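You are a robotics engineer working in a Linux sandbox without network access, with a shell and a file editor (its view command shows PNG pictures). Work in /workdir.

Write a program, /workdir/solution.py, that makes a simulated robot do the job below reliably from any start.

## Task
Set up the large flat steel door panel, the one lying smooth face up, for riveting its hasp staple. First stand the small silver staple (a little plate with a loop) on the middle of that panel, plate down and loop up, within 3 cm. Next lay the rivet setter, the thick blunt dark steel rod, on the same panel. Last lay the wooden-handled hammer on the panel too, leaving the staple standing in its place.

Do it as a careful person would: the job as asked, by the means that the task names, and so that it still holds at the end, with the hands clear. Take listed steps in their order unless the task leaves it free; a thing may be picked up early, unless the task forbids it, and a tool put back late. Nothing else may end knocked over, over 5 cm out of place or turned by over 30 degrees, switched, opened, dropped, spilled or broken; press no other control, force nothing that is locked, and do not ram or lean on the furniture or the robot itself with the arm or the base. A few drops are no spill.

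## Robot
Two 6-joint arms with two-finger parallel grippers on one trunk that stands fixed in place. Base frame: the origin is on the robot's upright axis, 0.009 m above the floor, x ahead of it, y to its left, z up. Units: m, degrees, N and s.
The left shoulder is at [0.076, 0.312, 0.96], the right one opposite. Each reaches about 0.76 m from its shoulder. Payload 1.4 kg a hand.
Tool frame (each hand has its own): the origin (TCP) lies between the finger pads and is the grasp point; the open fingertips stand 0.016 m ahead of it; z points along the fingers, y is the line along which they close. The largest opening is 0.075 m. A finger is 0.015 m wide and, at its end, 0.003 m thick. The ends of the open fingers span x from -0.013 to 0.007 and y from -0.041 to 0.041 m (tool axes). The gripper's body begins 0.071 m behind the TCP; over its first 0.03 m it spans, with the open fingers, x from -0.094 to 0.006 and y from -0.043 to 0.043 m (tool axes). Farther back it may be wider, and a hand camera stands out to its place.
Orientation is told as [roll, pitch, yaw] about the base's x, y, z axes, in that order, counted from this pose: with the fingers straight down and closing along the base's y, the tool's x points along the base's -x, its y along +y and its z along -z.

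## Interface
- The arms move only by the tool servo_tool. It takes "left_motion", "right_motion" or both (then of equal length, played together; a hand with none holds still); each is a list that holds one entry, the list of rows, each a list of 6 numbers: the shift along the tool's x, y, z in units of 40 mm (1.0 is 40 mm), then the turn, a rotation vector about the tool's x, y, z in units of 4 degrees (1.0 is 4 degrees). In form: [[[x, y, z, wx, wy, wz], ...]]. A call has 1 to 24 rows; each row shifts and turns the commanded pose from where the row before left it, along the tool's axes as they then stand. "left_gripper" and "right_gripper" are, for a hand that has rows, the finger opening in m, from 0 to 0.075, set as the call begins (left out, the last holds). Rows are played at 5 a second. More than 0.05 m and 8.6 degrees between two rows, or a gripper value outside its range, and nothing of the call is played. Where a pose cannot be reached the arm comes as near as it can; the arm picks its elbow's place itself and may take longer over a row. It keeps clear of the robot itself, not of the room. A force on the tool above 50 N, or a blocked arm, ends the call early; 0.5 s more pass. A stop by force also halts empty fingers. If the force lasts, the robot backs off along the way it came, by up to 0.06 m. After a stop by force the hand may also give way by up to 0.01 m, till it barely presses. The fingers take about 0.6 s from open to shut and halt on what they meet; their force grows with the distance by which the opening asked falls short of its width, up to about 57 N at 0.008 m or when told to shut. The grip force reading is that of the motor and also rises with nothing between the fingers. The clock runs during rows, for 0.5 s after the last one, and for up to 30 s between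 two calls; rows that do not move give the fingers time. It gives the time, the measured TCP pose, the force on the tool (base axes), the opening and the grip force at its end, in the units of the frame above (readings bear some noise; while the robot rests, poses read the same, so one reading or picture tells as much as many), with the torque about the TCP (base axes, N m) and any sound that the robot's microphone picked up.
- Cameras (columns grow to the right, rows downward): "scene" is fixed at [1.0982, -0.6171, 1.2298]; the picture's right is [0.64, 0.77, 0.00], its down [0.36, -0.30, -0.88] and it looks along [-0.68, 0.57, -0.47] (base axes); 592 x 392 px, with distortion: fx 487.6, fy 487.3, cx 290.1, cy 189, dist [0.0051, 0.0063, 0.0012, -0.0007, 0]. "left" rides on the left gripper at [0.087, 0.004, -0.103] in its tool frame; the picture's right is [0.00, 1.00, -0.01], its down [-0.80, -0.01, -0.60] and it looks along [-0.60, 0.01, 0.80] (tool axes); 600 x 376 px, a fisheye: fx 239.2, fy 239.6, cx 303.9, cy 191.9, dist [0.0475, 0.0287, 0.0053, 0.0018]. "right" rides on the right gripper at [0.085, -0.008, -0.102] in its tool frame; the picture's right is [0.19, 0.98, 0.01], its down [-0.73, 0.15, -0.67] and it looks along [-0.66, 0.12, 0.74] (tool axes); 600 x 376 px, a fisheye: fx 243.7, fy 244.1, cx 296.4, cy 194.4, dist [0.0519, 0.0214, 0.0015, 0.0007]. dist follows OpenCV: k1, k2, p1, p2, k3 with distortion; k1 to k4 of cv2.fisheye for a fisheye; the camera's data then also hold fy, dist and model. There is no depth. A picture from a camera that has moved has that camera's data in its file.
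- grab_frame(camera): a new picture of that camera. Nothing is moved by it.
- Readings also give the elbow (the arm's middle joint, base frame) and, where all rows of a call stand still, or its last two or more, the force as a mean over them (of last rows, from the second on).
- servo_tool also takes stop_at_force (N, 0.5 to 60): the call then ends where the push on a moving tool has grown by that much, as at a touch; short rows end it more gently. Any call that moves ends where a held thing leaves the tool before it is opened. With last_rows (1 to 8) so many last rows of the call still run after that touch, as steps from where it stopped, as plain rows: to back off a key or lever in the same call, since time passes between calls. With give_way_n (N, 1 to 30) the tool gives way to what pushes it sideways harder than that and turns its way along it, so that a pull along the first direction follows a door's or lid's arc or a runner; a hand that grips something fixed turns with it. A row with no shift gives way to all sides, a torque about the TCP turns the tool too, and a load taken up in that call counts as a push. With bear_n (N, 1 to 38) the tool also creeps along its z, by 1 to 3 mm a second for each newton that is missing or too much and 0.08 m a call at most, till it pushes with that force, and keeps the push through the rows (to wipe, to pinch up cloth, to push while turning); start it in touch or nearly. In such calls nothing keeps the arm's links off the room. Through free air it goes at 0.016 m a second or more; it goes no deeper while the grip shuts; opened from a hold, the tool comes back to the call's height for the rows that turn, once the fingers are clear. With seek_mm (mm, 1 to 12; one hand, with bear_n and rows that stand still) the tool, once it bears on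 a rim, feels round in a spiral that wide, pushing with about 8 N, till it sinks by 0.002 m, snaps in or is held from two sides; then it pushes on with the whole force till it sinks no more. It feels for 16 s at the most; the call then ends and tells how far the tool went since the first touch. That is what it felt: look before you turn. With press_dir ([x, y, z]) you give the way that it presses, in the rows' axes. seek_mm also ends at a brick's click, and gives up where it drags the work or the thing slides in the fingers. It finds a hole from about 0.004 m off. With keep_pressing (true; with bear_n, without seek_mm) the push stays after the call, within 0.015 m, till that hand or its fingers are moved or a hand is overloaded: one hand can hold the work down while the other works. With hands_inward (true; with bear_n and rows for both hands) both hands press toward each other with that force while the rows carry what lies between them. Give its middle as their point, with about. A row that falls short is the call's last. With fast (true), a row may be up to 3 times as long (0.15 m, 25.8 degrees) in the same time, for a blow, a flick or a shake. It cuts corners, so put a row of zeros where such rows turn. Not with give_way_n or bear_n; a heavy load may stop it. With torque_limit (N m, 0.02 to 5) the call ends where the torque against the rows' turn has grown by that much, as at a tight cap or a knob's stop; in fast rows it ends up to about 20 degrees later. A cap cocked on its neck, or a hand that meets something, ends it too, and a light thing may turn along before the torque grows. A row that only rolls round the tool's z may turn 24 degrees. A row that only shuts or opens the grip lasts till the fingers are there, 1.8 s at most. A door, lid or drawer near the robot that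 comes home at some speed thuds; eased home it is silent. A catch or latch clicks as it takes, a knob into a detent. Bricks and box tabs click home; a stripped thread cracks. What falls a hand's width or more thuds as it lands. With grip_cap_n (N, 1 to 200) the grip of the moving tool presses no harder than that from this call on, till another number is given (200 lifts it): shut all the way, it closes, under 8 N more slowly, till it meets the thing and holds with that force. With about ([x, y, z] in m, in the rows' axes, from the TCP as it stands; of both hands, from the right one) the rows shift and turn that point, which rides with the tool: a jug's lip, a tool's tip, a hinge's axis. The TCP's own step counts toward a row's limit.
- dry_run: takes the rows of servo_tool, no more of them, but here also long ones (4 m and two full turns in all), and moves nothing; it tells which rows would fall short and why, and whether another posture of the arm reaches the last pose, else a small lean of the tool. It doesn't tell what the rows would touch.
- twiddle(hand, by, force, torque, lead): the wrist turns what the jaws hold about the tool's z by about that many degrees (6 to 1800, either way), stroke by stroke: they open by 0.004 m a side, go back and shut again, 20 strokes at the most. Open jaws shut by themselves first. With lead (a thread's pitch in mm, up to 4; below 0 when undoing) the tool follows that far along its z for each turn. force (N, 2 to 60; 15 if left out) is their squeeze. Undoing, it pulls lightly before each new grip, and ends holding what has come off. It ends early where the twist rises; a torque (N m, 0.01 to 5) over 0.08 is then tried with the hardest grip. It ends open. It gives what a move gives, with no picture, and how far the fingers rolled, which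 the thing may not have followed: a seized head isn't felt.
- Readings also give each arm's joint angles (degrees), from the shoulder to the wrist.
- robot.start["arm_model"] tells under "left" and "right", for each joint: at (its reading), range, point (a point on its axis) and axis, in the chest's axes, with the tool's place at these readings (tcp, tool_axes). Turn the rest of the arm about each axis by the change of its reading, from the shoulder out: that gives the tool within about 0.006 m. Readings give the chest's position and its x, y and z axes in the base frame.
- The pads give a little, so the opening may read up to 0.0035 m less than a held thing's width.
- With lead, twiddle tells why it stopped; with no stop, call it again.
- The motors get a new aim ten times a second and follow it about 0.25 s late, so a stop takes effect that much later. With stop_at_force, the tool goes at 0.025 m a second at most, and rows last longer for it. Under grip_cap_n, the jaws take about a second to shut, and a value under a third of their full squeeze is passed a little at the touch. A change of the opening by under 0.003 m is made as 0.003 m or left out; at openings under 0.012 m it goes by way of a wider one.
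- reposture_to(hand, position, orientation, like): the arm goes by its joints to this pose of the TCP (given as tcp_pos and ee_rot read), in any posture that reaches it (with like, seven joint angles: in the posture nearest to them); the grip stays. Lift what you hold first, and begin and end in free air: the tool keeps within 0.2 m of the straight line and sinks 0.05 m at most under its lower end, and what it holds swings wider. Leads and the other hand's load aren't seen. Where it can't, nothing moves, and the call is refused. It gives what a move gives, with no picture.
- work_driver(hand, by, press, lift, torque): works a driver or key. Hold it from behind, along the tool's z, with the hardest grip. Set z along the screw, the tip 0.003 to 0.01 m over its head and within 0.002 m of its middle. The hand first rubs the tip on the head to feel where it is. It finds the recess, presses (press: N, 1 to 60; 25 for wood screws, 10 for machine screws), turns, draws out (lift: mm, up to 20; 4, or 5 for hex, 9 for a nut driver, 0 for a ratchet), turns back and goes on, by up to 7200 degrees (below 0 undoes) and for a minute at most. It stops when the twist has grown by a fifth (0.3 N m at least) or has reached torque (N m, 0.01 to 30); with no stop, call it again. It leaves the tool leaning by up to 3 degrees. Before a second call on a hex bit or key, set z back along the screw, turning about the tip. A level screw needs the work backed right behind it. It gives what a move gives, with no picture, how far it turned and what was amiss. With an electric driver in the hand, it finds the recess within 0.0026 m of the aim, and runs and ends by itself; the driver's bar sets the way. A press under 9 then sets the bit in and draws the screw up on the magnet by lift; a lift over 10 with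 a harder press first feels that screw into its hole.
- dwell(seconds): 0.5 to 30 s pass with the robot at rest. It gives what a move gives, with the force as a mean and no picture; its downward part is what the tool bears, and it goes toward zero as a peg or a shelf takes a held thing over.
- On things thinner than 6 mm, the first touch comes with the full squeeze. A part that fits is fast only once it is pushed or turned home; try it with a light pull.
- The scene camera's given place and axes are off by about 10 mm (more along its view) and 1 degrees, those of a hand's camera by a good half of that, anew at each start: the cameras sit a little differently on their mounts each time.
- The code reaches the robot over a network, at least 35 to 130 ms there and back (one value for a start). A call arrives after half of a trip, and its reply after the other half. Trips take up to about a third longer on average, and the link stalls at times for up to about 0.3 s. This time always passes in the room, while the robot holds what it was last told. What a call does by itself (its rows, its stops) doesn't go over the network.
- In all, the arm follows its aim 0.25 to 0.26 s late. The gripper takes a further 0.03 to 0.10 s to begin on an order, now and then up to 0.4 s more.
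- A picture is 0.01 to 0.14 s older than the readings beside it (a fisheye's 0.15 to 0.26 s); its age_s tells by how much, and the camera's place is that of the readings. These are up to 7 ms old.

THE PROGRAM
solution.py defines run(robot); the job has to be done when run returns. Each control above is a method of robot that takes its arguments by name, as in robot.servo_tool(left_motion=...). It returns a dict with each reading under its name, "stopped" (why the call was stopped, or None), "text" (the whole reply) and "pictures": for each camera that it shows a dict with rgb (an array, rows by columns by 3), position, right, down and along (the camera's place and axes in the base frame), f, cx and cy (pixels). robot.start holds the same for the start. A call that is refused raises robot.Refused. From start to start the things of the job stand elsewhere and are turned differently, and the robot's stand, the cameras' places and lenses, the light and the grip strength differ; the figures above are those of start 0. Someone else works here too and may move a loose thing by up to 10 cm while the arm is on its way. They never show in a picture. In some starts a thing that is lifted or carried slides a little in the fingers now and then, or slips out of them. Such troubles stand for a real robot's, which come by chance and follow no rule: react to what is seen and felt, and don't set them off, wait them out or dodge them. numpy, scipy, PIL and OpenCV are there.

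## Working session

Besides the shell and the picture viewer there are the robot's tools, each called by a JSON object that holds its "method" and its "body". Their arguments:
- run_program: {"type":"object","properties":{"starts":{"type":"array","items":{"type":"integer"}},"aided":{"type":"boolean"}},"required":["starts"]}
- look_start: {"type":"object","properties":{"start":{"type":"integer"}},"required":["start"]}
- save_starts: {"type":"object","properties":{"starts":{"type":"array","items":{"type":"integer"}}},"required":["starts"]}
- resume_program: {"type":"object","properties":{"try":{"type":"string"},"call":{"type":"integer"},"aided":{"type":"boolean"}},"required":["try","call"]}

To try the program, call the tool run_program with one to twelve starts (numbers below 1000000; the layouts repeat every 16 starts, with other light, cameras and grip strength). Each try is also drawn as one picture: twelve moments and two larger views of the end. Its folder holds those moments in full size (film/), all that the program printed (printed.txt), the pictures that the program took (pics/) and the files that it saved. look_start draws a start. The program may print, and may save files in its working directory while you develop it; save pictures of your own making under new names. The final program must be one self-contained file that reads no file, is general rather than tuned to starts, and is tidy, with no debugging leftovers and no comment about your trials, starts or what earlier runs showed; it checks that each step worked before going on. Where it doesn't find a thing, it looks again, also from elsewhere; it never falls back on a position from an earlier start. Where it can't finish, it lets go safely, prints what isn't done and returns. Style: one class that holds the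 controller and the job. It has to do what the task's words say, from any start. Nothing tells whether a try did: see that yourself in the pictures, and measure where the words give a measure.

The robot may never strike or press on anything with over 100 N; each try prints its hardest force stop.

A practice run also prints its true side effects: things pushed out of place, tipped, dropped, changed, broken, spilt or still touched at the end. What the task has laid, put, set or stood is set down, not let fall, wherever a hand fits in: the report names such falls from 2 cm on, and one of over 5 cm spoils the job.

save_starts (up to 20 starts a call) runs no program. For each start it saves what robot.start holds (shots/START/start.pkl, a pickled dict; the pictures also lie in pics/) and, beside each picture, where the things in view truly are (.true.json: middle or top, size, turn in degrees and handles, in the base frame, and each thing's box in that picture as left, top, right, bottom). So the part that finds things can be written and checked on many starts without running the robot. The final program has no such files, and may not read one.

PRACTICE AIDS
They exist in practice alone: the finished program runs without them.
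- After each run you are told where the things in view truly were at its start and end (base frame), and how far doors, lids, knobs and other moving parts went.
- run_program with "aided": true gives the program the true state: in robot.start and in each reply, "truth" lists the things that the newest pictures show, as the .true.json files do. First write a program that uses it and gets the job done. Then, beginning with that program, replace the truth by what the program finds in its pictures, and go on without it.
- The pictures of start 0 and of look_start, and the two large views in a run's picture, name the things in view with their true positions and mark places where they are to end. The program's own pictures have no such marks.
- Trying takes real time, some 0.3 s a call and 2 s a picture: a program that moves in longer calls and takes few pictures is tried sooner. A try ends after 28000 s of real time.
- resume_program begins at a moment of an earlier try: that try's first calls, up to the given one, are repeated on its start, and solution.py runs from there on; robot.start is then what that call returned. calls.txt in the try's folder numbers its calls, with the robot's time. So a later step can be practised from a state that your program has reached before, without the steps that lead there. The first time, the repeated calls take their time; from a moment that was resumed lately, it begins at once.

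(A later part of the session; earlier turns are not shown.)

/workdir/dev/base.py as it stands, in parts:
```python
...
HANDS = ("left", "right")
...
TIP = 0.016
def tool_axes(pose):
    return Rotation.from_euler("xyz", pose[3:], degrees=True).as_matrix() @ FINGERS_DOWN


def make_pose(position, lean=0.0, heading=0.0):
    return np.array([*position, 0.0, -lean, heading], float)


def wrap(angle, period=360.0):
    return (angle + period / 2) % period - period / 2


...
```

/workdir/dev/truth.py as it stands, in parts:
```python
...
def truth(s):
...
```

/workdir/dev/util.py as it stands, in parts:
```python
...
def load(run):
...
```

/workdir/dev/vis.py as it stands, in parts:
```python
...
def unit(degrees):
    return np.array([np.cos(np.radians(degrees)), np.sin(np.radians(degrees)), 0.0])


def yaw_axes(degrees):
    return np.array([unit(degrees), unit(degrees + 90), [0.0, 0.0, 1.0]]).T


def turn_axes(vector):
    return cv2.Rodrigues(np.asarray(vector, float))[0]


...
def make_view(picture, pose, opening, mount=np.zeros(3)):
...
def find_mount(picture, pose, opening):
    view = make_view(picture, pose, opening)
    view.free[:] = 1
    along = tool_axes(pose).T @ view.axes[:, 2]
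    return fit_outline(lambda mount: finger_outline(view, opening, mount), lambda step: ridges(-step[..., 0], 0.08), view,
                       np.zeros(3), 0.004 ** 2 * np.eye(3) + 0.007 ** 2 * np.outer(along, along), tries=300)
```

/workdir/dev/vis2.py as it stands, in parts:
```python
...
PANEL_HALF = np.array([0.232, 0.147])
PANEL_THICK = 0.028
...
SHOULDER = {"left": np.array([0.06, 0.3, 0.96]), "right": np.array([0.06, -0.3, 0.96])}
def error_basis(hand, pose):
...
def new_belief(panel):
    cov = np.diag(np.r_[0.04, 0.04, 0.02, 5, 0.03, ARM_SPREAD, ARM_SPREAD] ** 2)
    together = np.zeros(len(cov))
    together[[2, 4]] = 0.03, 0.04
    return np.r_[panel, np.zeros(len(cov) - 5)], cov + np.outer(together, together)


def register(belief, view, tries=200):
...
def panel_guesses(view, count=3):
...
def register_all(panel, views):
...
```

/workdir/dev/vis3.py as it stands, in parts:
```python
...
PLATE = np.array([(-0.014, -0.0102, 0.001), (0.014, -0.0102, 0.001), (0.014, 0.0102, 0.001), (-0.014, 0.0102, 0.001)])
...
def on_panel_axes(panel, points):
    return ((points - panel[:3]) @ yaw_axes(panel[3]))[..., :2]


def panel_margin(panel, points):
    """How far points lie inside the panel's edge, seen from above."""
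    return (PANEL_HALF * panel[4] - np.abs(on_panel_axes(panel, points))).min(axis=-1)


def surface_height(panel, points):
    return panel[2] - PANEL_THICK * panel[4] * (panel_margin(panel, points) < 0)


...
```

View /workdir/dev/a.png

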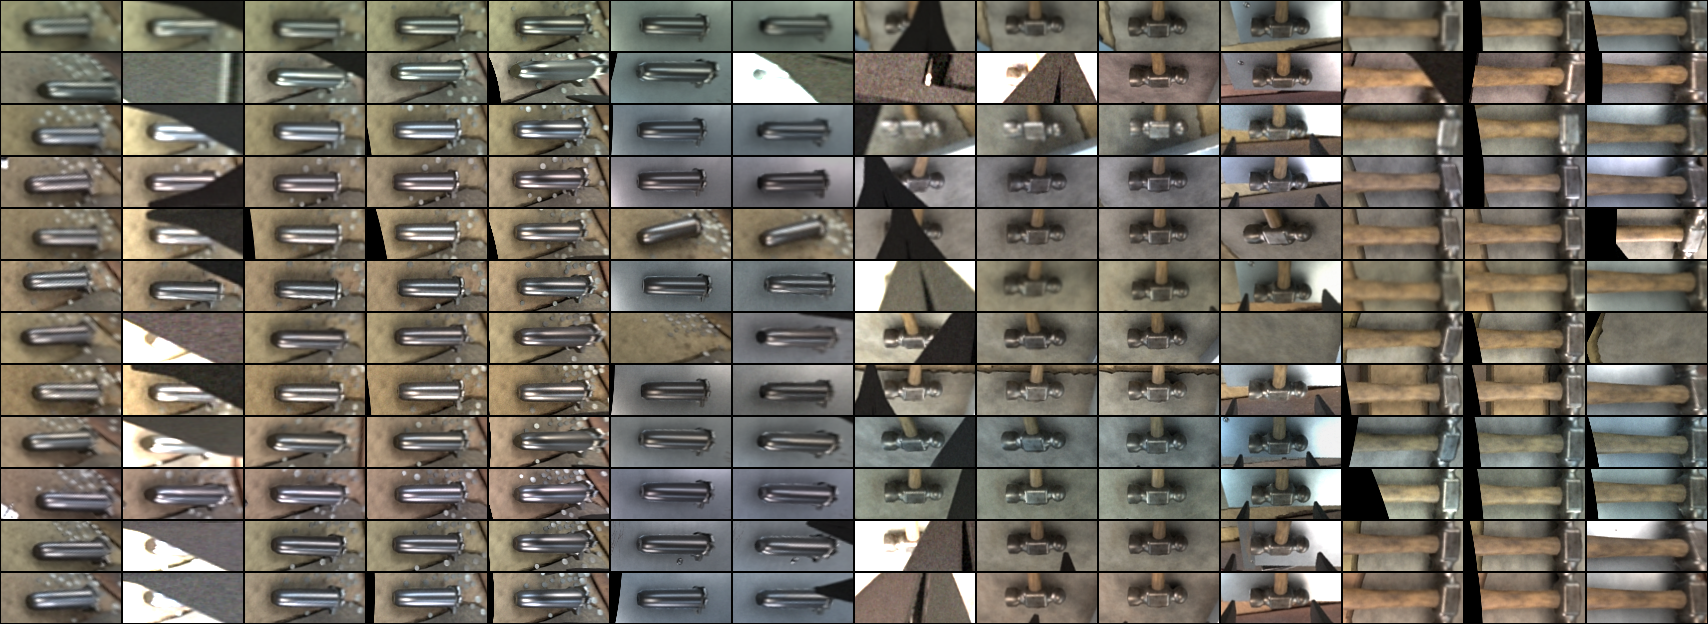

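```bash
cd /workdir/dev
cat > arm.py <<'E'
from vis3 import *

UPPER_ARM, FOREARM, WRIST_LINK, ELBOW_OFFSET = 0.264, 0.2522, 0.074, 13.8
STIFFNESS = np.array([80.0, 80.0, 80.0, 10.0, 10.0])
UP = np.array([0.0, 0.0, 1.0])


def raised(pose, height):
    return pose + [0, 0, height, 0, 0, 0]


def displaced(pose, twist):
    """The pose shifted by twist[:3] and turned about its TCP by the rotation vector twist[3:]."""
    turn = Rotation.from_rotvec(twist[3:]) * Rotation.from_euler("xyz", pose[3:], degrees=True)
    return pose + np.r_[twist[:3], wrap(turn.as_euler("xyz", degrees=True) - pose[3:])]


def bearing(hand, point):
    reach = point[:2] - SHOULDER[hand][:2]
    return np.degrees(np.arctan2(reach[1], reach[0]))


def posture(hand, pose):
    """Closed-form arm posture: its joints' places and axes, and the degrees to spare before a limit."""
    axes = tool_axes(pose)
    wrist = pose[:3] + axes @ [-0.044, 0, -0.1663]
    out, side, _ = yaw_axes(bearing(hand, wrist)).T
    pitch = np.arctan2(axes[:, 2] @ out, axes[2, 2]) % (2 * np.pi)
    shoulder = SHOULDER[hand] + 0.02 * out
    cuff = wrist - WRIST_LINK * (np.sin(pitch) * out + np.cos(pitch) * UP)
    span = cuff - shoulder
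    cosine = (span @ span - UPPER_ARM ** 2 - FOREARM ** 2) / (2 * UPPER_ARM * FOREARM)
    bend = np.arccos(np.clip(cosine, -1, 1))
    swing = np.arctan2(span @ out, span[2]) - np.arctan2(FOREARM * np.sin(bend), UPPER_ARM + FOREARM * np.cos(bend))
    elbow = shoulder + UPPER_ARM * (np.sin(swing) * out + np.cos(swing) * UP)
    hinge = np.sin(pitch) * UP - np.cos(pitch) * out
    roll = np.degrees(np.arctan2(hinge @ axes[:, 1], -hinge @ axes[:, 0]))
    spare = min(88 + ELBOW_OFFSET - np.degrees(pitch - swing - bend), (116 - abs(roll)) / 2, (0.995 - cosine) * 70)
    return SimpleNamespace(spare=spare, joints=np.array([shoulder, elbow, cuff, wrist]), axes=np.array([side, side, side, hinge]))


def sag(hand, pose):
    """How the soft joints let the tool sink and tip for each newton that it bears."""
    arm = posture(hand, pose)
    levers = np.cross(arm.axes, pose[:3] - arm.joints)
    return -levers[:, 2] / STIFFNESS[1:] @ np.hstack([levers, arm.axes])


def within_reach(hand, pose, spare=0.5):
    """The pose, with the fingers leant outward as far as the arm needs to take it."""
    for _ in range(60):
        arm = posture(hand, pose)
        if arm.spare >= spare:
            break
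        pose = displaced(pose, np.r_[0, 0, 0, -np.radians(0.7) * arm.axes[0]])
    return pose


def spheres(start, end, radius, count):
    return np.c_[np.linspace(start, end, count), np.full(count, radius)]


BULK = {
    "staple": np.vstack([np.c_[PLATE, np.full(4, 0.001)], [0, 0, 0.0125, 0.0075]]),
    "setter": spheres((-0.029, 0, 0.0135), (0.029, 0, 0.0135), 0.0135, 6),
    "hammer": np.vstack([spheres((0, -0.033, 0.014), (0, 0.033, 0.014), 0.014, 6),
                         spheres((-0.02, 0, 0.014), (-0.242, 0, 0.009), 0.009, 20)]),
}
# Grip: opening, least and greatest width of a good hold, fingertips' height over the ground, weight in N.
GRIP = {"staple": SimpleNamespace(opening=0.026, widths=(0.0005, 0.008), height=0.006, weight=0.0),
        "setter": SimpleNamespace(opening=0.052, widths=(0.016, 0.036), height=0.004, weight=3.0),
        "hammer": SimpleNamespace(opening=0.052, widths=(0.013, 0.032), height=0.003, weight=3.8)}


def in_room(balls, origin, axes, scale=1.0):
    return np.c_[scale * balls[:, :3] @ axes.T + origin, scale * balls[:, 3]]


def hand_bulk(pose, opening, camera):
    balls = [[*camera, 0.012]]
    for back in (0.002, 0.012, 0.024, 0.038, 0.054, 0.072):
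        radius = 0.0015 + 0.07 * back + 1.4 * back ** 2
        for side in (-1, 1):
            y = side * (opening / 2 + radius)
            balls += list(spheres((0.007 - radius, y, TIP - back), (radius - 0.003 - 0.6 * back - 9 * back ** 2, y, TIP - back), radius, 4))
    return in_room(np.array(balls), pose[:3], tool_axes(pose))


def gap_between(first, second):
    if len(second) == 0:
        return 1.0
    return (np.linalg.norm(first[:, None, :3] - second[:, :3], axis=2) - first[:, 3:] - second[:, 3]).min()


def gap_to_panel(panel, balls):
    beyond = np.c_[np.abs(on_panel_axes(panel, balls[:, :3])) - (PANEL_HALF + [0.006, 0]) * panel[4], balls[:, 2] - panel[2]]
    return (np.linalg.norm(np.maximum(beyond, 0), axis=1) + np.minimum(beyond.max(axis=1), 0) - balls[:, 3]).min()


def tip_drop(lean):
    """How far the lowest corner of the fingertips lies under the TCP."""
    lean = np.radians(lean)
    return TIP * np.cos(lean) + max(0.006 * np.sin(lean), -0.003 * np.sin(lean))


def panel_middle(panel):
    return panel[:3] + yaw_axes(panel[3]) @ [-0.001, 0.004, 0]
E
cat > job.py <<'E'
from arm import *

CARRY_GAP = 0.013


class Unfinished(Exception):
    """A step of the job that could not be done."""


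class RivetingSetUp:
    def __init__(self, robot):
        self.robot = robot
        self.state = robot.start
        self.aim = {hand: self.reading(hand) for hand in HANDS}
        self.load = dict.fromkeys(HANDS, 0.0)
        self.mount = {hand: np.zeros(3) for hand in HANDS}
        self.belief = new_belief(np.array([0.55, 0.0, 0.8, 90.0, 1.0]))
        self.things = {}

    @property
    def panel(self):
        return self.belief[0][:5]

    @property
    def bench(self):
        return self.panel[2] - PANEL_THICK * self.panel[4]

    def reading(self, hand):
        return np.r_[self.state[f"{hand}_tcp_pos"], self.state[f"{hand}_ee_rot"]]

    def opening(self, hand):
        return self.state[f"{hand}_gripper_width"]

    def pose(self, hand):
        reading = self.reading(hand)
        return displaced(reading, error_basis(hand, reading) @ self.belief[0])

    def as_read(self, hand, pose):
        return displaced(pose, -error_basis(hand, pose) @ self.belief[0])

    def reaches(self, hand, pose, spare=2.0):
        return posture(hand, self.as_read(hand, pose)).spare >= spare

    def camera_body(self, hand):
        picture, start = self.robot.start["pictures"][hand], self.robot.start
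        axes = tool_axes(np.r_[0, 0, 0, start[f"{hand}_ee_rot"]])
        return axes.T @ (picture["position"] - 0.011 * np.array(picture["along"]) - start[f"{hand}_tcp_pos"]) - self.mount[hand]

    # Moving

    def play(self, aims, speed=0.15, rest=1, grip=None):
        """Take the commanded poses straight to the aims. False if the robot ended the move early."""
        count = int(np.ceil(max(max(np.linalg.norm((aim - self.aim[hand])[:3]) * 5 / speed,
                                    np.linalg.norm((aim - self.aim[hand])[3:]) / 5) for hand, aim in aims.items())))
        shares = np.r_[np.arange(1, count + 1) / max(count, 1), np.ones(rest)]
        paths = {hand: [self.aim[hand]] + [within_reach(hand, self.aim[hand] + s * (aim - self.aim[hand])) for s in shares]
                 for hand, aim in aims.items()}
        for first in range(0, len(shares), 24):
            call = {}
            for hand, path in paths.items():
                part = path[first:first + 25]
                call[f"{hand}_motion"] = [[motion_row(a, b) for a, b in zip(part, part[1:])]]
                if grip is not None:
                    call[f"{hand}_gripper"] = float(grip)
                self.aim[hand] = part[-1]
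            self.state = self.robot.servo_tool(**call)
            if self.state["stopped"] or "out of reach" in self.state["text"]:
                print("!!", self.state["stopped"], [l for l in self.state["text"].split("\n") if "reach" in l])  # DEV
                self.aim.update({hand: self.reading(hand) for hand in aims})
                return False
        return True

    def aim_for(self, hand, pose):
        reading = self.as_read(hand, pose)
        return displaced(reading, -self.load[hand] * sag(hand, reading))

    def move(self, hand, pose, **how):
        return self.play({hand: self.aim_for(hand, pose)}, **how)

    def settle(self, hand, pose, within=0.002):
        """Work against the joints' friction until the tool is at the pose. False if something is in the way."""
        for _ in range(5):
            miss = pose - self.pose(hand)
            if np.abs(miss[:3]).max() < within:
                return True
            aim = self.aim[hand] + miss
            if np.linalg.norm((aim - self.aim_for(hand, pose))[:3]) > 0.022 or not self.play({hand: aim}, speed=0.04):
                break
        return np.abs((pose - self.pose(hand))[:3]).max() < within + 0.003

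    def travel(self, hand, pose, grip=None):
        """Move an empty hand, high enough to pass over everything."""
        here, safe = self.pose(hand), self.bench + 0.105
        if np.linalg.norm((pose - here)[:2]) > 0.03 or abs(pose[5] - here[5]) > 15:
            for way in (here, pose):
                if way[2] < safe - 0.01:
                    self.move(hand, raised(way, safe - way[2]), rest=0)
        self.move(hand, pose, rest=2, grip=grip)

    def park(self, hand):
        pose = make_pose(SHOULDER[hand] * [1, 1.4, 1] + [0.22, 0, 0.05], 6)
        if np.linalg.norm((pose - self.pose(hand))[:3]) > 0.03:
            self.travel(hand, pose)

    # Seeing

    def picture(self, hand):
        return self.robot.grab_frame(camera=hand)["pictures"][hand]

    def view_of(self, hand, picture):
        view = make_view(picture, self.reading(hand), self.opening(hand), self.mount[hand])
        view.hand = hand
        return view

    def look(self, hand):
        """A new picture, placed in the room by the panel's edges."""
        mean, cov = self.belief
        drift = np.zeros(len(mean))
        drift[[0, 1, 3]] = 0.002, 0.002, 0.4
        self.belief, view, gain = register((mean, cov + np.diag(drift ** 2)), self.view_of(hand, self.picture(hand)))
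        return view

    def viewpoint(self, hand, target, height, heading=None):
        """The steepest pose from which the camera has the target in the open part of its picture."""
        heading = bearing(hand, target) if heading is None else heading
        for lean in range(0, 50, 2):
            pose = make_pose((0, 0, 0), lean, heading)
            back = height * np.tan(np.radians(lean + 18))
            pose[:3] = np.r_[target[:2], self.bench + height] - back * unit(heading) - tool_axes(pose) @ self.camera_body(hand)
            pose[0] = max(pose[0], 0.27)
            if self.reaches(hand, pose):
                break
        return pose

    def find_panel(self):
        self.play({hand: raised(self.aim[hand], max(0.97 - self.aim[hand][2], 0)) for hand in HANDS})
        views = []
        for x, y, lean, grip in ((0.32, 0.14, 15, 0.075), (0.44, 0.15, 23, 0.0)):
            self.play({"left": make_pose((x, y, 1.05), lean), "right": make_pose((x, -y, 1.05), lean)}, rest=3, grip=grip)
            for hand in HANDS:
                picture = self.picture(hand)
                if grip:
                    fit = find_mount(picture, self.reading(hand), self.opening(hand))
                    self.mount[hand] = fit.params
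                    print("mount", hand, fit.params, fit.match)  # DEV
                views.append(self.view_of(hand, picture))
        trials = [register_all(guess, views[i:] + views[:i]) for i in range(len(views)) for guess in panel_guesses(views[i], 2)]
        print("panel", [round(t[0]) for t in trials])  # DEV
        _, self.belief, self.overview = register_all(max(trials, key=lambda t: t[0])[1][0][:5], views)

    def survey(self, ahead=0.0, aside=0.39):
        height = min(0.34, 1.14 - self.bench)
        targets = {hand: self.panel[:3] + [ahead - 0.03, side * aside, 0] for hand, side in zip(HANDS, (1, -1))}
        self.play({hand: self.aim_for(hand, self.viewpoint(hand, targets[hand], height, 0)) for hand in HANDS}, rest=2, grip=0.0)
        return [self.look(hand) for hand in HANDS]

    # Planning

    def bulk(self, thing):
        return in_room(BULK[thing.name], thing.origin, thing.axes, self.panel[4])

    def obstacles(self, name):
        return np.vstack([np.zeros((0, 4))] + [self.bulk(t) for other, t in self.things.items() if other != name])

    def hand_gap(self, hand, pose, opening, thing):
        """Least room round the open hand as it takes or leaves the thing."""
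        balls = hand_bulk(pose, opening, self.camera_body(hand))
        camera = balls[:1]
        beside = balls if panel_margin(self.panel, pose[:3]) < 0 else camera
        return min(gap_between(balls, self.obstacles(thing.name)), gap_to_panel(self.panel, beside),
                   gap_between(camera, self.bulk(thing)), camera[0, 2] - camera[0, 3] - self.bench)

    def grasp_pose(self, thing, lean, heading):
        point = thing.origin + thing.axes @ [-0.042 * self.panel[4] * (thing.name == "hammer"), 0, 0]
        height = GRIP[thing.name].height + tip_drop(lean)
        middle = 0.0135 * self.panel[4]
        back = (height - middle) * np.tan(np.radians(lean)) + 0.002 / np.cos(np.radians(lean))
        return make_pose(point + height * UP - back * unit(heading), lean, heading)

    def grasps(self, thing):
        """Every feasible way to take the thing, each with its cost."""
        yaw = thing.yaw + 90 * (thing.name == "staple")
        for hand in HANDS:
            toward = bearing(hand, thing.origin)
            for heading in (toward + wrap(yaw - toward), toward + wrap(yaw + 180 - toward)):
                for lean in range(8, 53, 3):
                    pose = self.grasp_pose(thing, lean, heading)
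                    lifted = raised(pose, self.panel[2] + CARRY_GAP - thing.origin[2])
                    if self.reaches(hand, pose) and self.reaches(hand, lifted):
                        gap = self.hand_gap(hand, pose, GRIP[thing.name].opening, thing)
                        cost = lean / 30 + (abs(heading - toward) / 90) ** 2 + 300 * max(0.012 - gap, 0)
                        yield SimpleNamespace(hand=hand, pose=pose, lean=lean, heading=heading, cost=cost, gap=gap)

    def staple_spots(self, thing, grasp):
        """The nearest that this grasp can stand the staple to the middle."""
        middle = panel_middle(self.panel)
        heading = bearing(grasp.hand, middle)
        for short in (0, 0.004, 0.008, 0.012, 0.016, 0.02, 0.025, 0.04, 0.06, 0.09):
            spot = make_thing("staple", middle - short * unit(heading), thing.yaw + heading - grasp.heading)
            for extra in (0, 5, 10, 15, 20):
                pose = self.release_pose(thing, grasp, spot, extra)
                if self.reaches(grasp.hand, raised(pose, CARRY_GAP), 1.5) and self.hand_gap(grasp.hand, pose, 0.02, spot) > 0.003:
                    yield 200 * short + extra / 15, spot, pose
                    return

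    def release_pose(self, thing, grasp, spot, extra=0.0):
        heading = grasp.heading + spot.yaw - thing.yaw
        tip = turn_axes(-np.radians(extra) * unit(heading + 90))
        offset = tip @ yaw_axes(spot.yaw - thing.yaw) @ (grasp.pose[:3] - thing.origin)
        return make_pose(spot.origin + offset + 0.011 * np.sin(np.radians(extra)) * UP, grasp.lean + extra, heading)

    def tool_spots(self, thing):
        """Places where the tool lies wholly on the panel and well clear of the rest, best first."""
        spots, others, axes = [], self.obstacles(thing.name), yaw_axes(self.panel[3])
        for u in np.arange(-0.2, 0.21, 0.02):
            for v in np.arange(-0.12, 0.121, 0.01):
                origin = self.panel[:3] + self.panel[4] * axes @ [u, v, 0]
                for yaw in thing.yaw + wrap(self.panel[3] - thing.yaw, 15) + np.arange(-90, 91, 15):
                    spot = make_thing(thing.name, origin, yaw)
                    balls = self.bulk(spot)
                    inside = (panel_margin(self.panel, balls[:, :3]) - balls[:, 3]).min()
                    if inside > 0.004:
                        gap = gap_between(balls, others)
                        cost = (4 * np.linalg.norm(origin - thing.origin) + abs(yaw - thing.yaw) / 90 + 60 * max(0.07 - gap, 0)
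                                + 40 * max(0.02 - inside, 0) + 30 * max(0.075 - panel_margin(self.panel, origin), 0))
                        if gap > 0.025:
                            spots.append((cost, spot))
        return sorted(spots, key=lambda s: s[0])

    def carry_height(self, thing, grasp, release):
        """How far to raise the grasp so that the thing and the hand pass over the panel and whatever is on the way."""
        held = np.vstack([self.bulk(thing), hand_bulk(grasp.pose, 0.025, self.camera_body(grasp.hand))])
        rise = self.panel[2] + CARRY_GAP - (held[:, 2] - held[:, 3]).min()
        others = self.obstacles(thing.name)
        held[:, :3] -= grasp.pose[:3]
        for share in np.linspace(0, 1, 25):
            step = share * (release - grasp.pose)
            balls = in_room(held, grasp.pose[:3] + step[:3] * [1, 1, 0], yaw_axes(step[5]))
            near = np.linalg.norm(balls[:, None, :2] - others[:, :2], axis=2) < balls[:, 3:] + others[:, 3] + 0.015
            need = others[:, 2] + others[:, 3] + CARRY_GAP - (balls[:, 2:3] - balls[:, 3:])
            rise = max([rise, *need[near]])
        return rise

    def plan(self, thing):
        best = SimpleNamespace(cost=np.inf)
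        grasps = sorted(self.grasps(thing), key=lambda g: g.cost)
        spots = [] if thing.name == "staple" else self.tool_spots(thing)[:250]
        for grasp in grasps:
            options = self.staple_spots(thing, grasp) if thing.name == "staple" else (
                (cost, spot, self.release_pose(thing, grasp, spot)) for cost, spot in spots)
            for cost, spot, release in options:
                cost += grasp.cost
                if cost >= best.cost:
                    break
                if not self.reaches(grasp.hand, raised(release, CARRY_GAP), 1.5):
                    continue
                rise = self.carry_height(thing, grasp, release)
                cost += 60 * max(thing.origin[2] + rise - self.panel[2] - CARRY_GAP, 0)
                cost += 150 * max(0.012 - self.hand_gap(grasp.hand, release, GRIP[thing.name].opening, spot), 0)
                if cost < best.cost:
                    best = SimpleNamespace(cost=cost, hand=grasp.hand, grasp=grasp, spot=spot, release=release, rise=rise)
        if best.cost == np.inf:
            raise Unfinished(f"no hand can bring the {thing.name} to the panel")
        return best

    # Handling

    def holds(self, hand, name):
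        least, most = GRIP[name].widths
        return least < self.opening(hand) < most

    def take(self, thing, plan):
        hand, grasp, grip = plan.hand, plan.grasp, GRIP[thing.name]
        hover = raised(grasp.pose, max(plan.rise, 0.035))
        self.travel(hand, hover, grip.opening)
        seen = self.recheck(thing, self.look(hand))
        if seen is None:
            return False
        grasp.pose = self.grasp_pose(seen, grasp.lean, grasp.heading + wrap(seen.yaw - thing.yaw, 180))
        self.move(hand, raised(grasp.pose, 0.028), speed=0.06)
        self.settle(hand, raised(grasp.pose, 0.028), 0.004)
        self.play({hand: self.aim[hand] + grasp.pose - self.pose(hand)}, speed=0.04)
        self.note("down", hand, grasp.pose)  # DEV
        if not self.settle(hand, grasp.pose):
            self.note("blocked", hand, grasp.pose)  # DEV
            return False
        self.note("settled", hand, grasp.pose)  # DEV
        self.play({hand: self.reading(hand)}, rest=4, grip=0.0)
        self.note("shut", hand, grasp.pose)  # DEV
        return self.holds(hand, thing.name)

    def bear(self, hand, name, pose, speed):
        """Move the held thing and learn its weight from how the arm sags. False if it is lost."""
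        if not self.move(hand, pose, speed=speed) and self.state["stopped"]:
            return False
        self.load[hand] += float(np.clip((self.pose(hand)[2] - pose[2]) / sag(hand, pose)[2], -2, 2)) * 0.8
        self.note("bear", hand, pose)  # DEV
        return self.holds(hand, name)

    def carry(self, thing, plan):
        hand = plan.hand
        lifted = raised(plan.grasp.pose, plan.rise)
        self.load[hand] = GRIP[thing.name].weight * self.panel[4] ** 3
        for _ in range(4):
            if not self.bear(hand, thing.name, lifted, 0.06):
                return False
            if self.pose(hand)[2] > lifted[2] - 0.003:
                break
        over = raised(plan.release, thing.origin[2] + plan.rise - plan.spot.origin[2])
        legs = int(np.linalg.norm((over - lifted)[:3]) / 0.07) + 1
        return all(self.bear(hand, thing.name, lifted + (over - lifted) * (leg + 1) / legs, 0.1) for leg in range(legs))

    def touch_down(self, hand, pose):
        """Lower the hand in short steps until what it holds rests on something."""
        self.move(hand, raised(pose, 0.004), speed=0.04)
        self.note("near", hand, pose)  # DEV
        trim = (pose - self.pose(hand)) * [1, 1, 0, 1, 1, 1] * 0.7
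        self.load[hand] = 0.0
        self.play({hand: self.aim_for(hand, pose) + trim}, speed=0.03)
        for _ in range(14):
            before = self.reading(hand)[2]
            self.play({hand: raised(self.aim[hand], -0.003)}, speed=0.03)
            self.note("step", hand, pose)  # DEV
            if before - self.reading(hand)[2] < 0.0009 and before - self.aim[hand][2] > 0.007:
                break
        self.play({hand: raised(self.reading(hand), -0.001)}, speed=0.04)

    def let_go(self, hand):
        self.load[hand] = 0.0
        width = self.opening(hand)
        for extra in (0.006, 0.024):
            self.play({hand: self.aim[hand]}, rest=2, grip=min(max(width + extra, 0.013), 0.075))
        self.move(hand, raised(self.pose(hand), 0.045), speed=0.06)


def make_thing(name, origin, yaw):
    return SimpleNamespace(name=name, origin=np.asarray(origin, float), yaw=yaw, axes=yaw_axes(yaw))


def motion_row(start, end):
    axes = tool_axes(start)
    turn = Rotation.from_matrix(axes.T @ tool_axes(end)).as_rotvec(degrees=True)
    return np.r_[axes.T @ (end - start)[:3] / 0.04, turn / 4].tolist()
E
cat > shuffle.py <<'E'
from job import *
import pickle, time
NAMES={'staple':'hasp staple','setter':'rivet snap','hammer':'ball-pein hammer'}
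class Shuffle(RivetingSetUp):
    def __init__(s,robot):
        super().__init__(robot); s.log=[]; s.truth={t['name']:t for t in robot.start['truth']}; s.tag='P'; s.target=None
    def picture(s,hand):
        r=s.robot.grab_frame(camera=hand); s.truth.update({t['name']:t for t in r['truth']})
        s.log.append(dict(tag=s.tag,cam=hand,pic=dict(r['pictures'][hand]),truth=dict(s.truth),seen={t['name']:t.get('box') for t in r['truth']},state={k:v for k,v in s.state.items() if k not in('pictures','truth','text')}))
        return r['pictures'][hand]
    def look(s,hand):
        v=super().look(hand); s.log[-1]['placed']=(v.place,v.axes,s.panel.copy()); s.log[-1]['mount']=s.mount[hand]; return v
    def note(s,tag,hand,pose):
        print('  ',tag,'off',np.round((s.pose(hand)-pose)*[1e3,1e3,1e3,1,1,1],1),'lag',np.round((s.reading(hand)-s.aim[hand])[:3]*1e3,1),'w',s.opening(hand),'load %.1f'%s.load[hand])
    def true(s,n):
        t=s.truth[NAMES[n]]; c=np.array(t['centre']); yaw=t['yaw']+80*(n=='setter')
        if n=='hammer': c=c+.119*s.panel[4]*unit(yaw)
        c[2]=surface_height(s.panel,c); return make_thing(n,c,yaw)
    def recheck(s,thing,view):
        t=s.true(thing.name); return t if np.linalg.norm(t.origin-thing.origin)<.015 else None
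    def close(s,n,p,height=.21):
        hand=min(HANDS,key=lambda h:np.linalg.norm(p-SHOULDER[h])); s.park([h for h in HANDS if h!=hand][0])
        s.travel(hand,s.viewpoint(hand,p,height+p[2]-s.bench),0.075); s.tag=n[:2]+'_view'; s.look(hand)
        s.things={m:s.true(m) for m in NAMES}; t=s.truth[NAMES[n]]; print(' truth',n,t['centre'],t['yaw'],t['tilt'],'panel',s.truth['steel cabinet door panel']['centre'],np.round(s.panel,3)); return s.things[n]
    def staple_spots(s,thing,grasp):
        if s.target is None: yield from super().staple_spots(thing,grasp)
        else:
            for c,sp in s.target: yield c,sp,s.release_pose(thing,grasp,sp)
    def tool_spots(s,thing): return s.target or super().tool_spots(thing)
    def bring(s,n):
        for attempt in range(4):
            thing=s.close(n,s.true(n).origin); t=time.time(); p=s.plan(thing); s.park([h for h in HANDS if h!=p.hand][0])
            print(n,p.hand,'cost %.1f gap %.3f rise %.3f'%(p.cost,p.grasp.gap,p.rise),np.round(p.grasp.pose,3),np.round(p.release,3),'spot',np.round(p.spot.origin,3),round(p.spot.yaw),'%.1fs'%(time.time()-t))
            s.tag=n[:2]+'_hover'
            if s.take(thing,p) and s.carry(thing,p):
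                s.tag=n[:2]+'_over'; s.picture(p.hand); t=s.truth[NAMES[n]]; print('   held',t['centre'],t['yaw'],t['tilt'],'foot over panel %.3f'%(t['foot_top_z'][0]-s.panel[2]))
                s.touch_down(p.hand,p.release); s.let_go(p.hand); s.close(n,p.spot.origin); return
            print('FAILED'); here=s.pose(p.hand)[:3]; s.let_go(p.hand); here[2]=surface_height(s.panel,here); s.close(n,here,.26)
    def run(s,rounds):
        s.find_panel(); s.tag='S'; s.survey()
        for n in NAMES: s.bring(n)
        rng=np.random.default_rng(int(s.robot.start['pictures']['left']['f']*10))
        for r in range(rounds):
            for n in ('hammer','setter','staple'):
                s.target=[]; th=s.true(n)
                while len(s.target)<25:
                    o=np.array([s.panel[0]+rng.uniform(-.08,.07),s.panel[1]+rng.uniform(.2,.44)*(-1 if n=='hammer' else 1),s.bench]); sp=make_thing(n,o,th.yaw+rng.uniform(-85,85))
                    if gap_to_panel(s.panel,s.bulk(sp))>.015 and gap_between(s.bulk(sp),s.obstacles(n))>.02 and (s.bulk(sp)[:,1]-s.panel[1]).min()>-.5: s.target.append((len(s.target)*.3,sp))
                try: s.bring(n)
                except Unfinished as e: print(e)
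            for h in HANDS: s.park(h)
            s.tag='S'; s.survey()
        for h in HANDS: s.park(h)
def run(robot):
    np.set_printoptions(suppress=True,linewidth=200,precision=4)
    j=Shuffle(robot)
    try: j.run(ROUNDS)
    finally: pickle.dump(j.log,open('log.pkl','wb')); print(' '*3100)
ROUNDS=2
E
cat > build.sh <<'E'
#!/bin/bash
cd /workdir/dev; cat base.py vis.py vis2.py vis3.py arm.py job.py "$@" | grep -vE "^from (base|vis|vis2|vis3|arm|job) import" > ../solution.py
E
chmod +x build.sh; ./build.sh shuffle.py; cd ..; python3 -c "import solution"
```

```text
(no output)
```

{"method": "run_program", "body": {"starts": [19], "aided": true}}

```text
start 19: the program ran to its end; ended at 387 s after 290 calls; force stops 0; side effects: none; picture: runs/006_start19/film.png
truly, at the start (base frame, m): hasp staple middle [0.32, 0.468, 0.766], turned -63.0 degrees; steel cabinet door panel middle [0.485, 0.043, 0.771], turned -86.0 degrees; rivet snap middle [0.503, 0.378, 0.77], turned -86.0 degrees; ball-pein hammer middle [0.425, -0.334, 0.767], turned -8.0 degrees; punched disc middle [0.546, 0.337, 0.756], turned -90.0 degrees; old punched disc middle [0.589, 0.354, 0.756], turned 174.0 degrees; punched disc middle [0.603, 0.341, 0.756], turned -92.0 degrees; punched disc middle [0.666, 0.288, 0.756], turned -4.0 degrees; punched disc middle [0.647, 0.395, 0.756], turned -36.0 degrees
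truly, at the end (base frame, m): hasp staple middle [0.465, 0.333, 0.766], turned -22.0 degrees; steel cabinet door panel middle [0.486, 0.043, 0.771], turned -86.0 degrees; rivet snap middle [0.42, 0.415, 0.77], turned -88.0 degrees; ball-pein hammer middle [0.341, -0.274, 0.766], turned -52.0 degrees; black hinge middle [0.503, -0.568, 0.764], turned -47.0 degrees; hinge leaf middle [0.509, -0.563, 0.76], turned to -58.2 degrees (shut 0.0, open -180.0); hinge leaf middle [0.521, -0.552, 0.762], turned to 0.0 degrees (shut 0.0, open -180.0); punched disc middle [0.546, 0.337, 0.756], turned -90.0 degrees; black hinge middle [0.538, -0.543, 0.76], turned -134.0 degrees; black hinge middle [0.55, -0.527, 0.762], turned -144.0 degrees; hinge leaf middle [0.548, -0.552, 0.765], turned to 0.0 degrees (shut 0.0, open -180.0); black hinge middle [0.524, -0.596, 0.763], turned -29.0 degrees; hinge leaf middle [0.564, -0.53, 0.766], turned to -87.1 degrees (shut 0.0, open -180.0); black hinge middle [0.56, -0.525, 0.757], turned -146.0 degrees; hinge leaf middle [0.527, -0.592, 0.756], turned to -53.9 degrees (shut 0.0, open -180.0); hinge leaf middle [0.568, -0.558, 0.759], turned to 0.0 degrees (shut 0.0, open -180.0)
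truly, parts that move: hinge leaf turns from 0 (shut) to -180 (open) degrees: 0 at the start, 0 to 0 on the way, 0 at the end; hinge leaf turns from 0 (shut) to -180 (open) degrees: -87.1 at the start, -87.1 to -87.1 on the way, -87.1 at the end; hinge leaf turns from 0 (shut) to -180 (open) degrees: 0 at the start, 0 to 0 on the way, 0 at the end; hinge leaf turns from 0 (shut) to -180 (open) degrees: 0 at the start, 0 to 0 on the way, 0 at the end; hinge leaf turns from 0 (shut) to -180 (open) degrees: 0 at the start, 0 to 0 on the way, 0 at the end; hinge leaf turns from 0 (shut) to -180 (open) degrees: -58.2 at the start, -58.2 to -58.2 on the way, -58.2 at the end; left drawer slides from 0 (shut) to 320 (open) mm: 0 at the start, 0 to 0 on the way, 0 at the end; hinge leaf turns from 0 (shut) to -180 (open) degrees: -58.2 at the start, -58.2 to 0 on the way, -58.2 at the end
```

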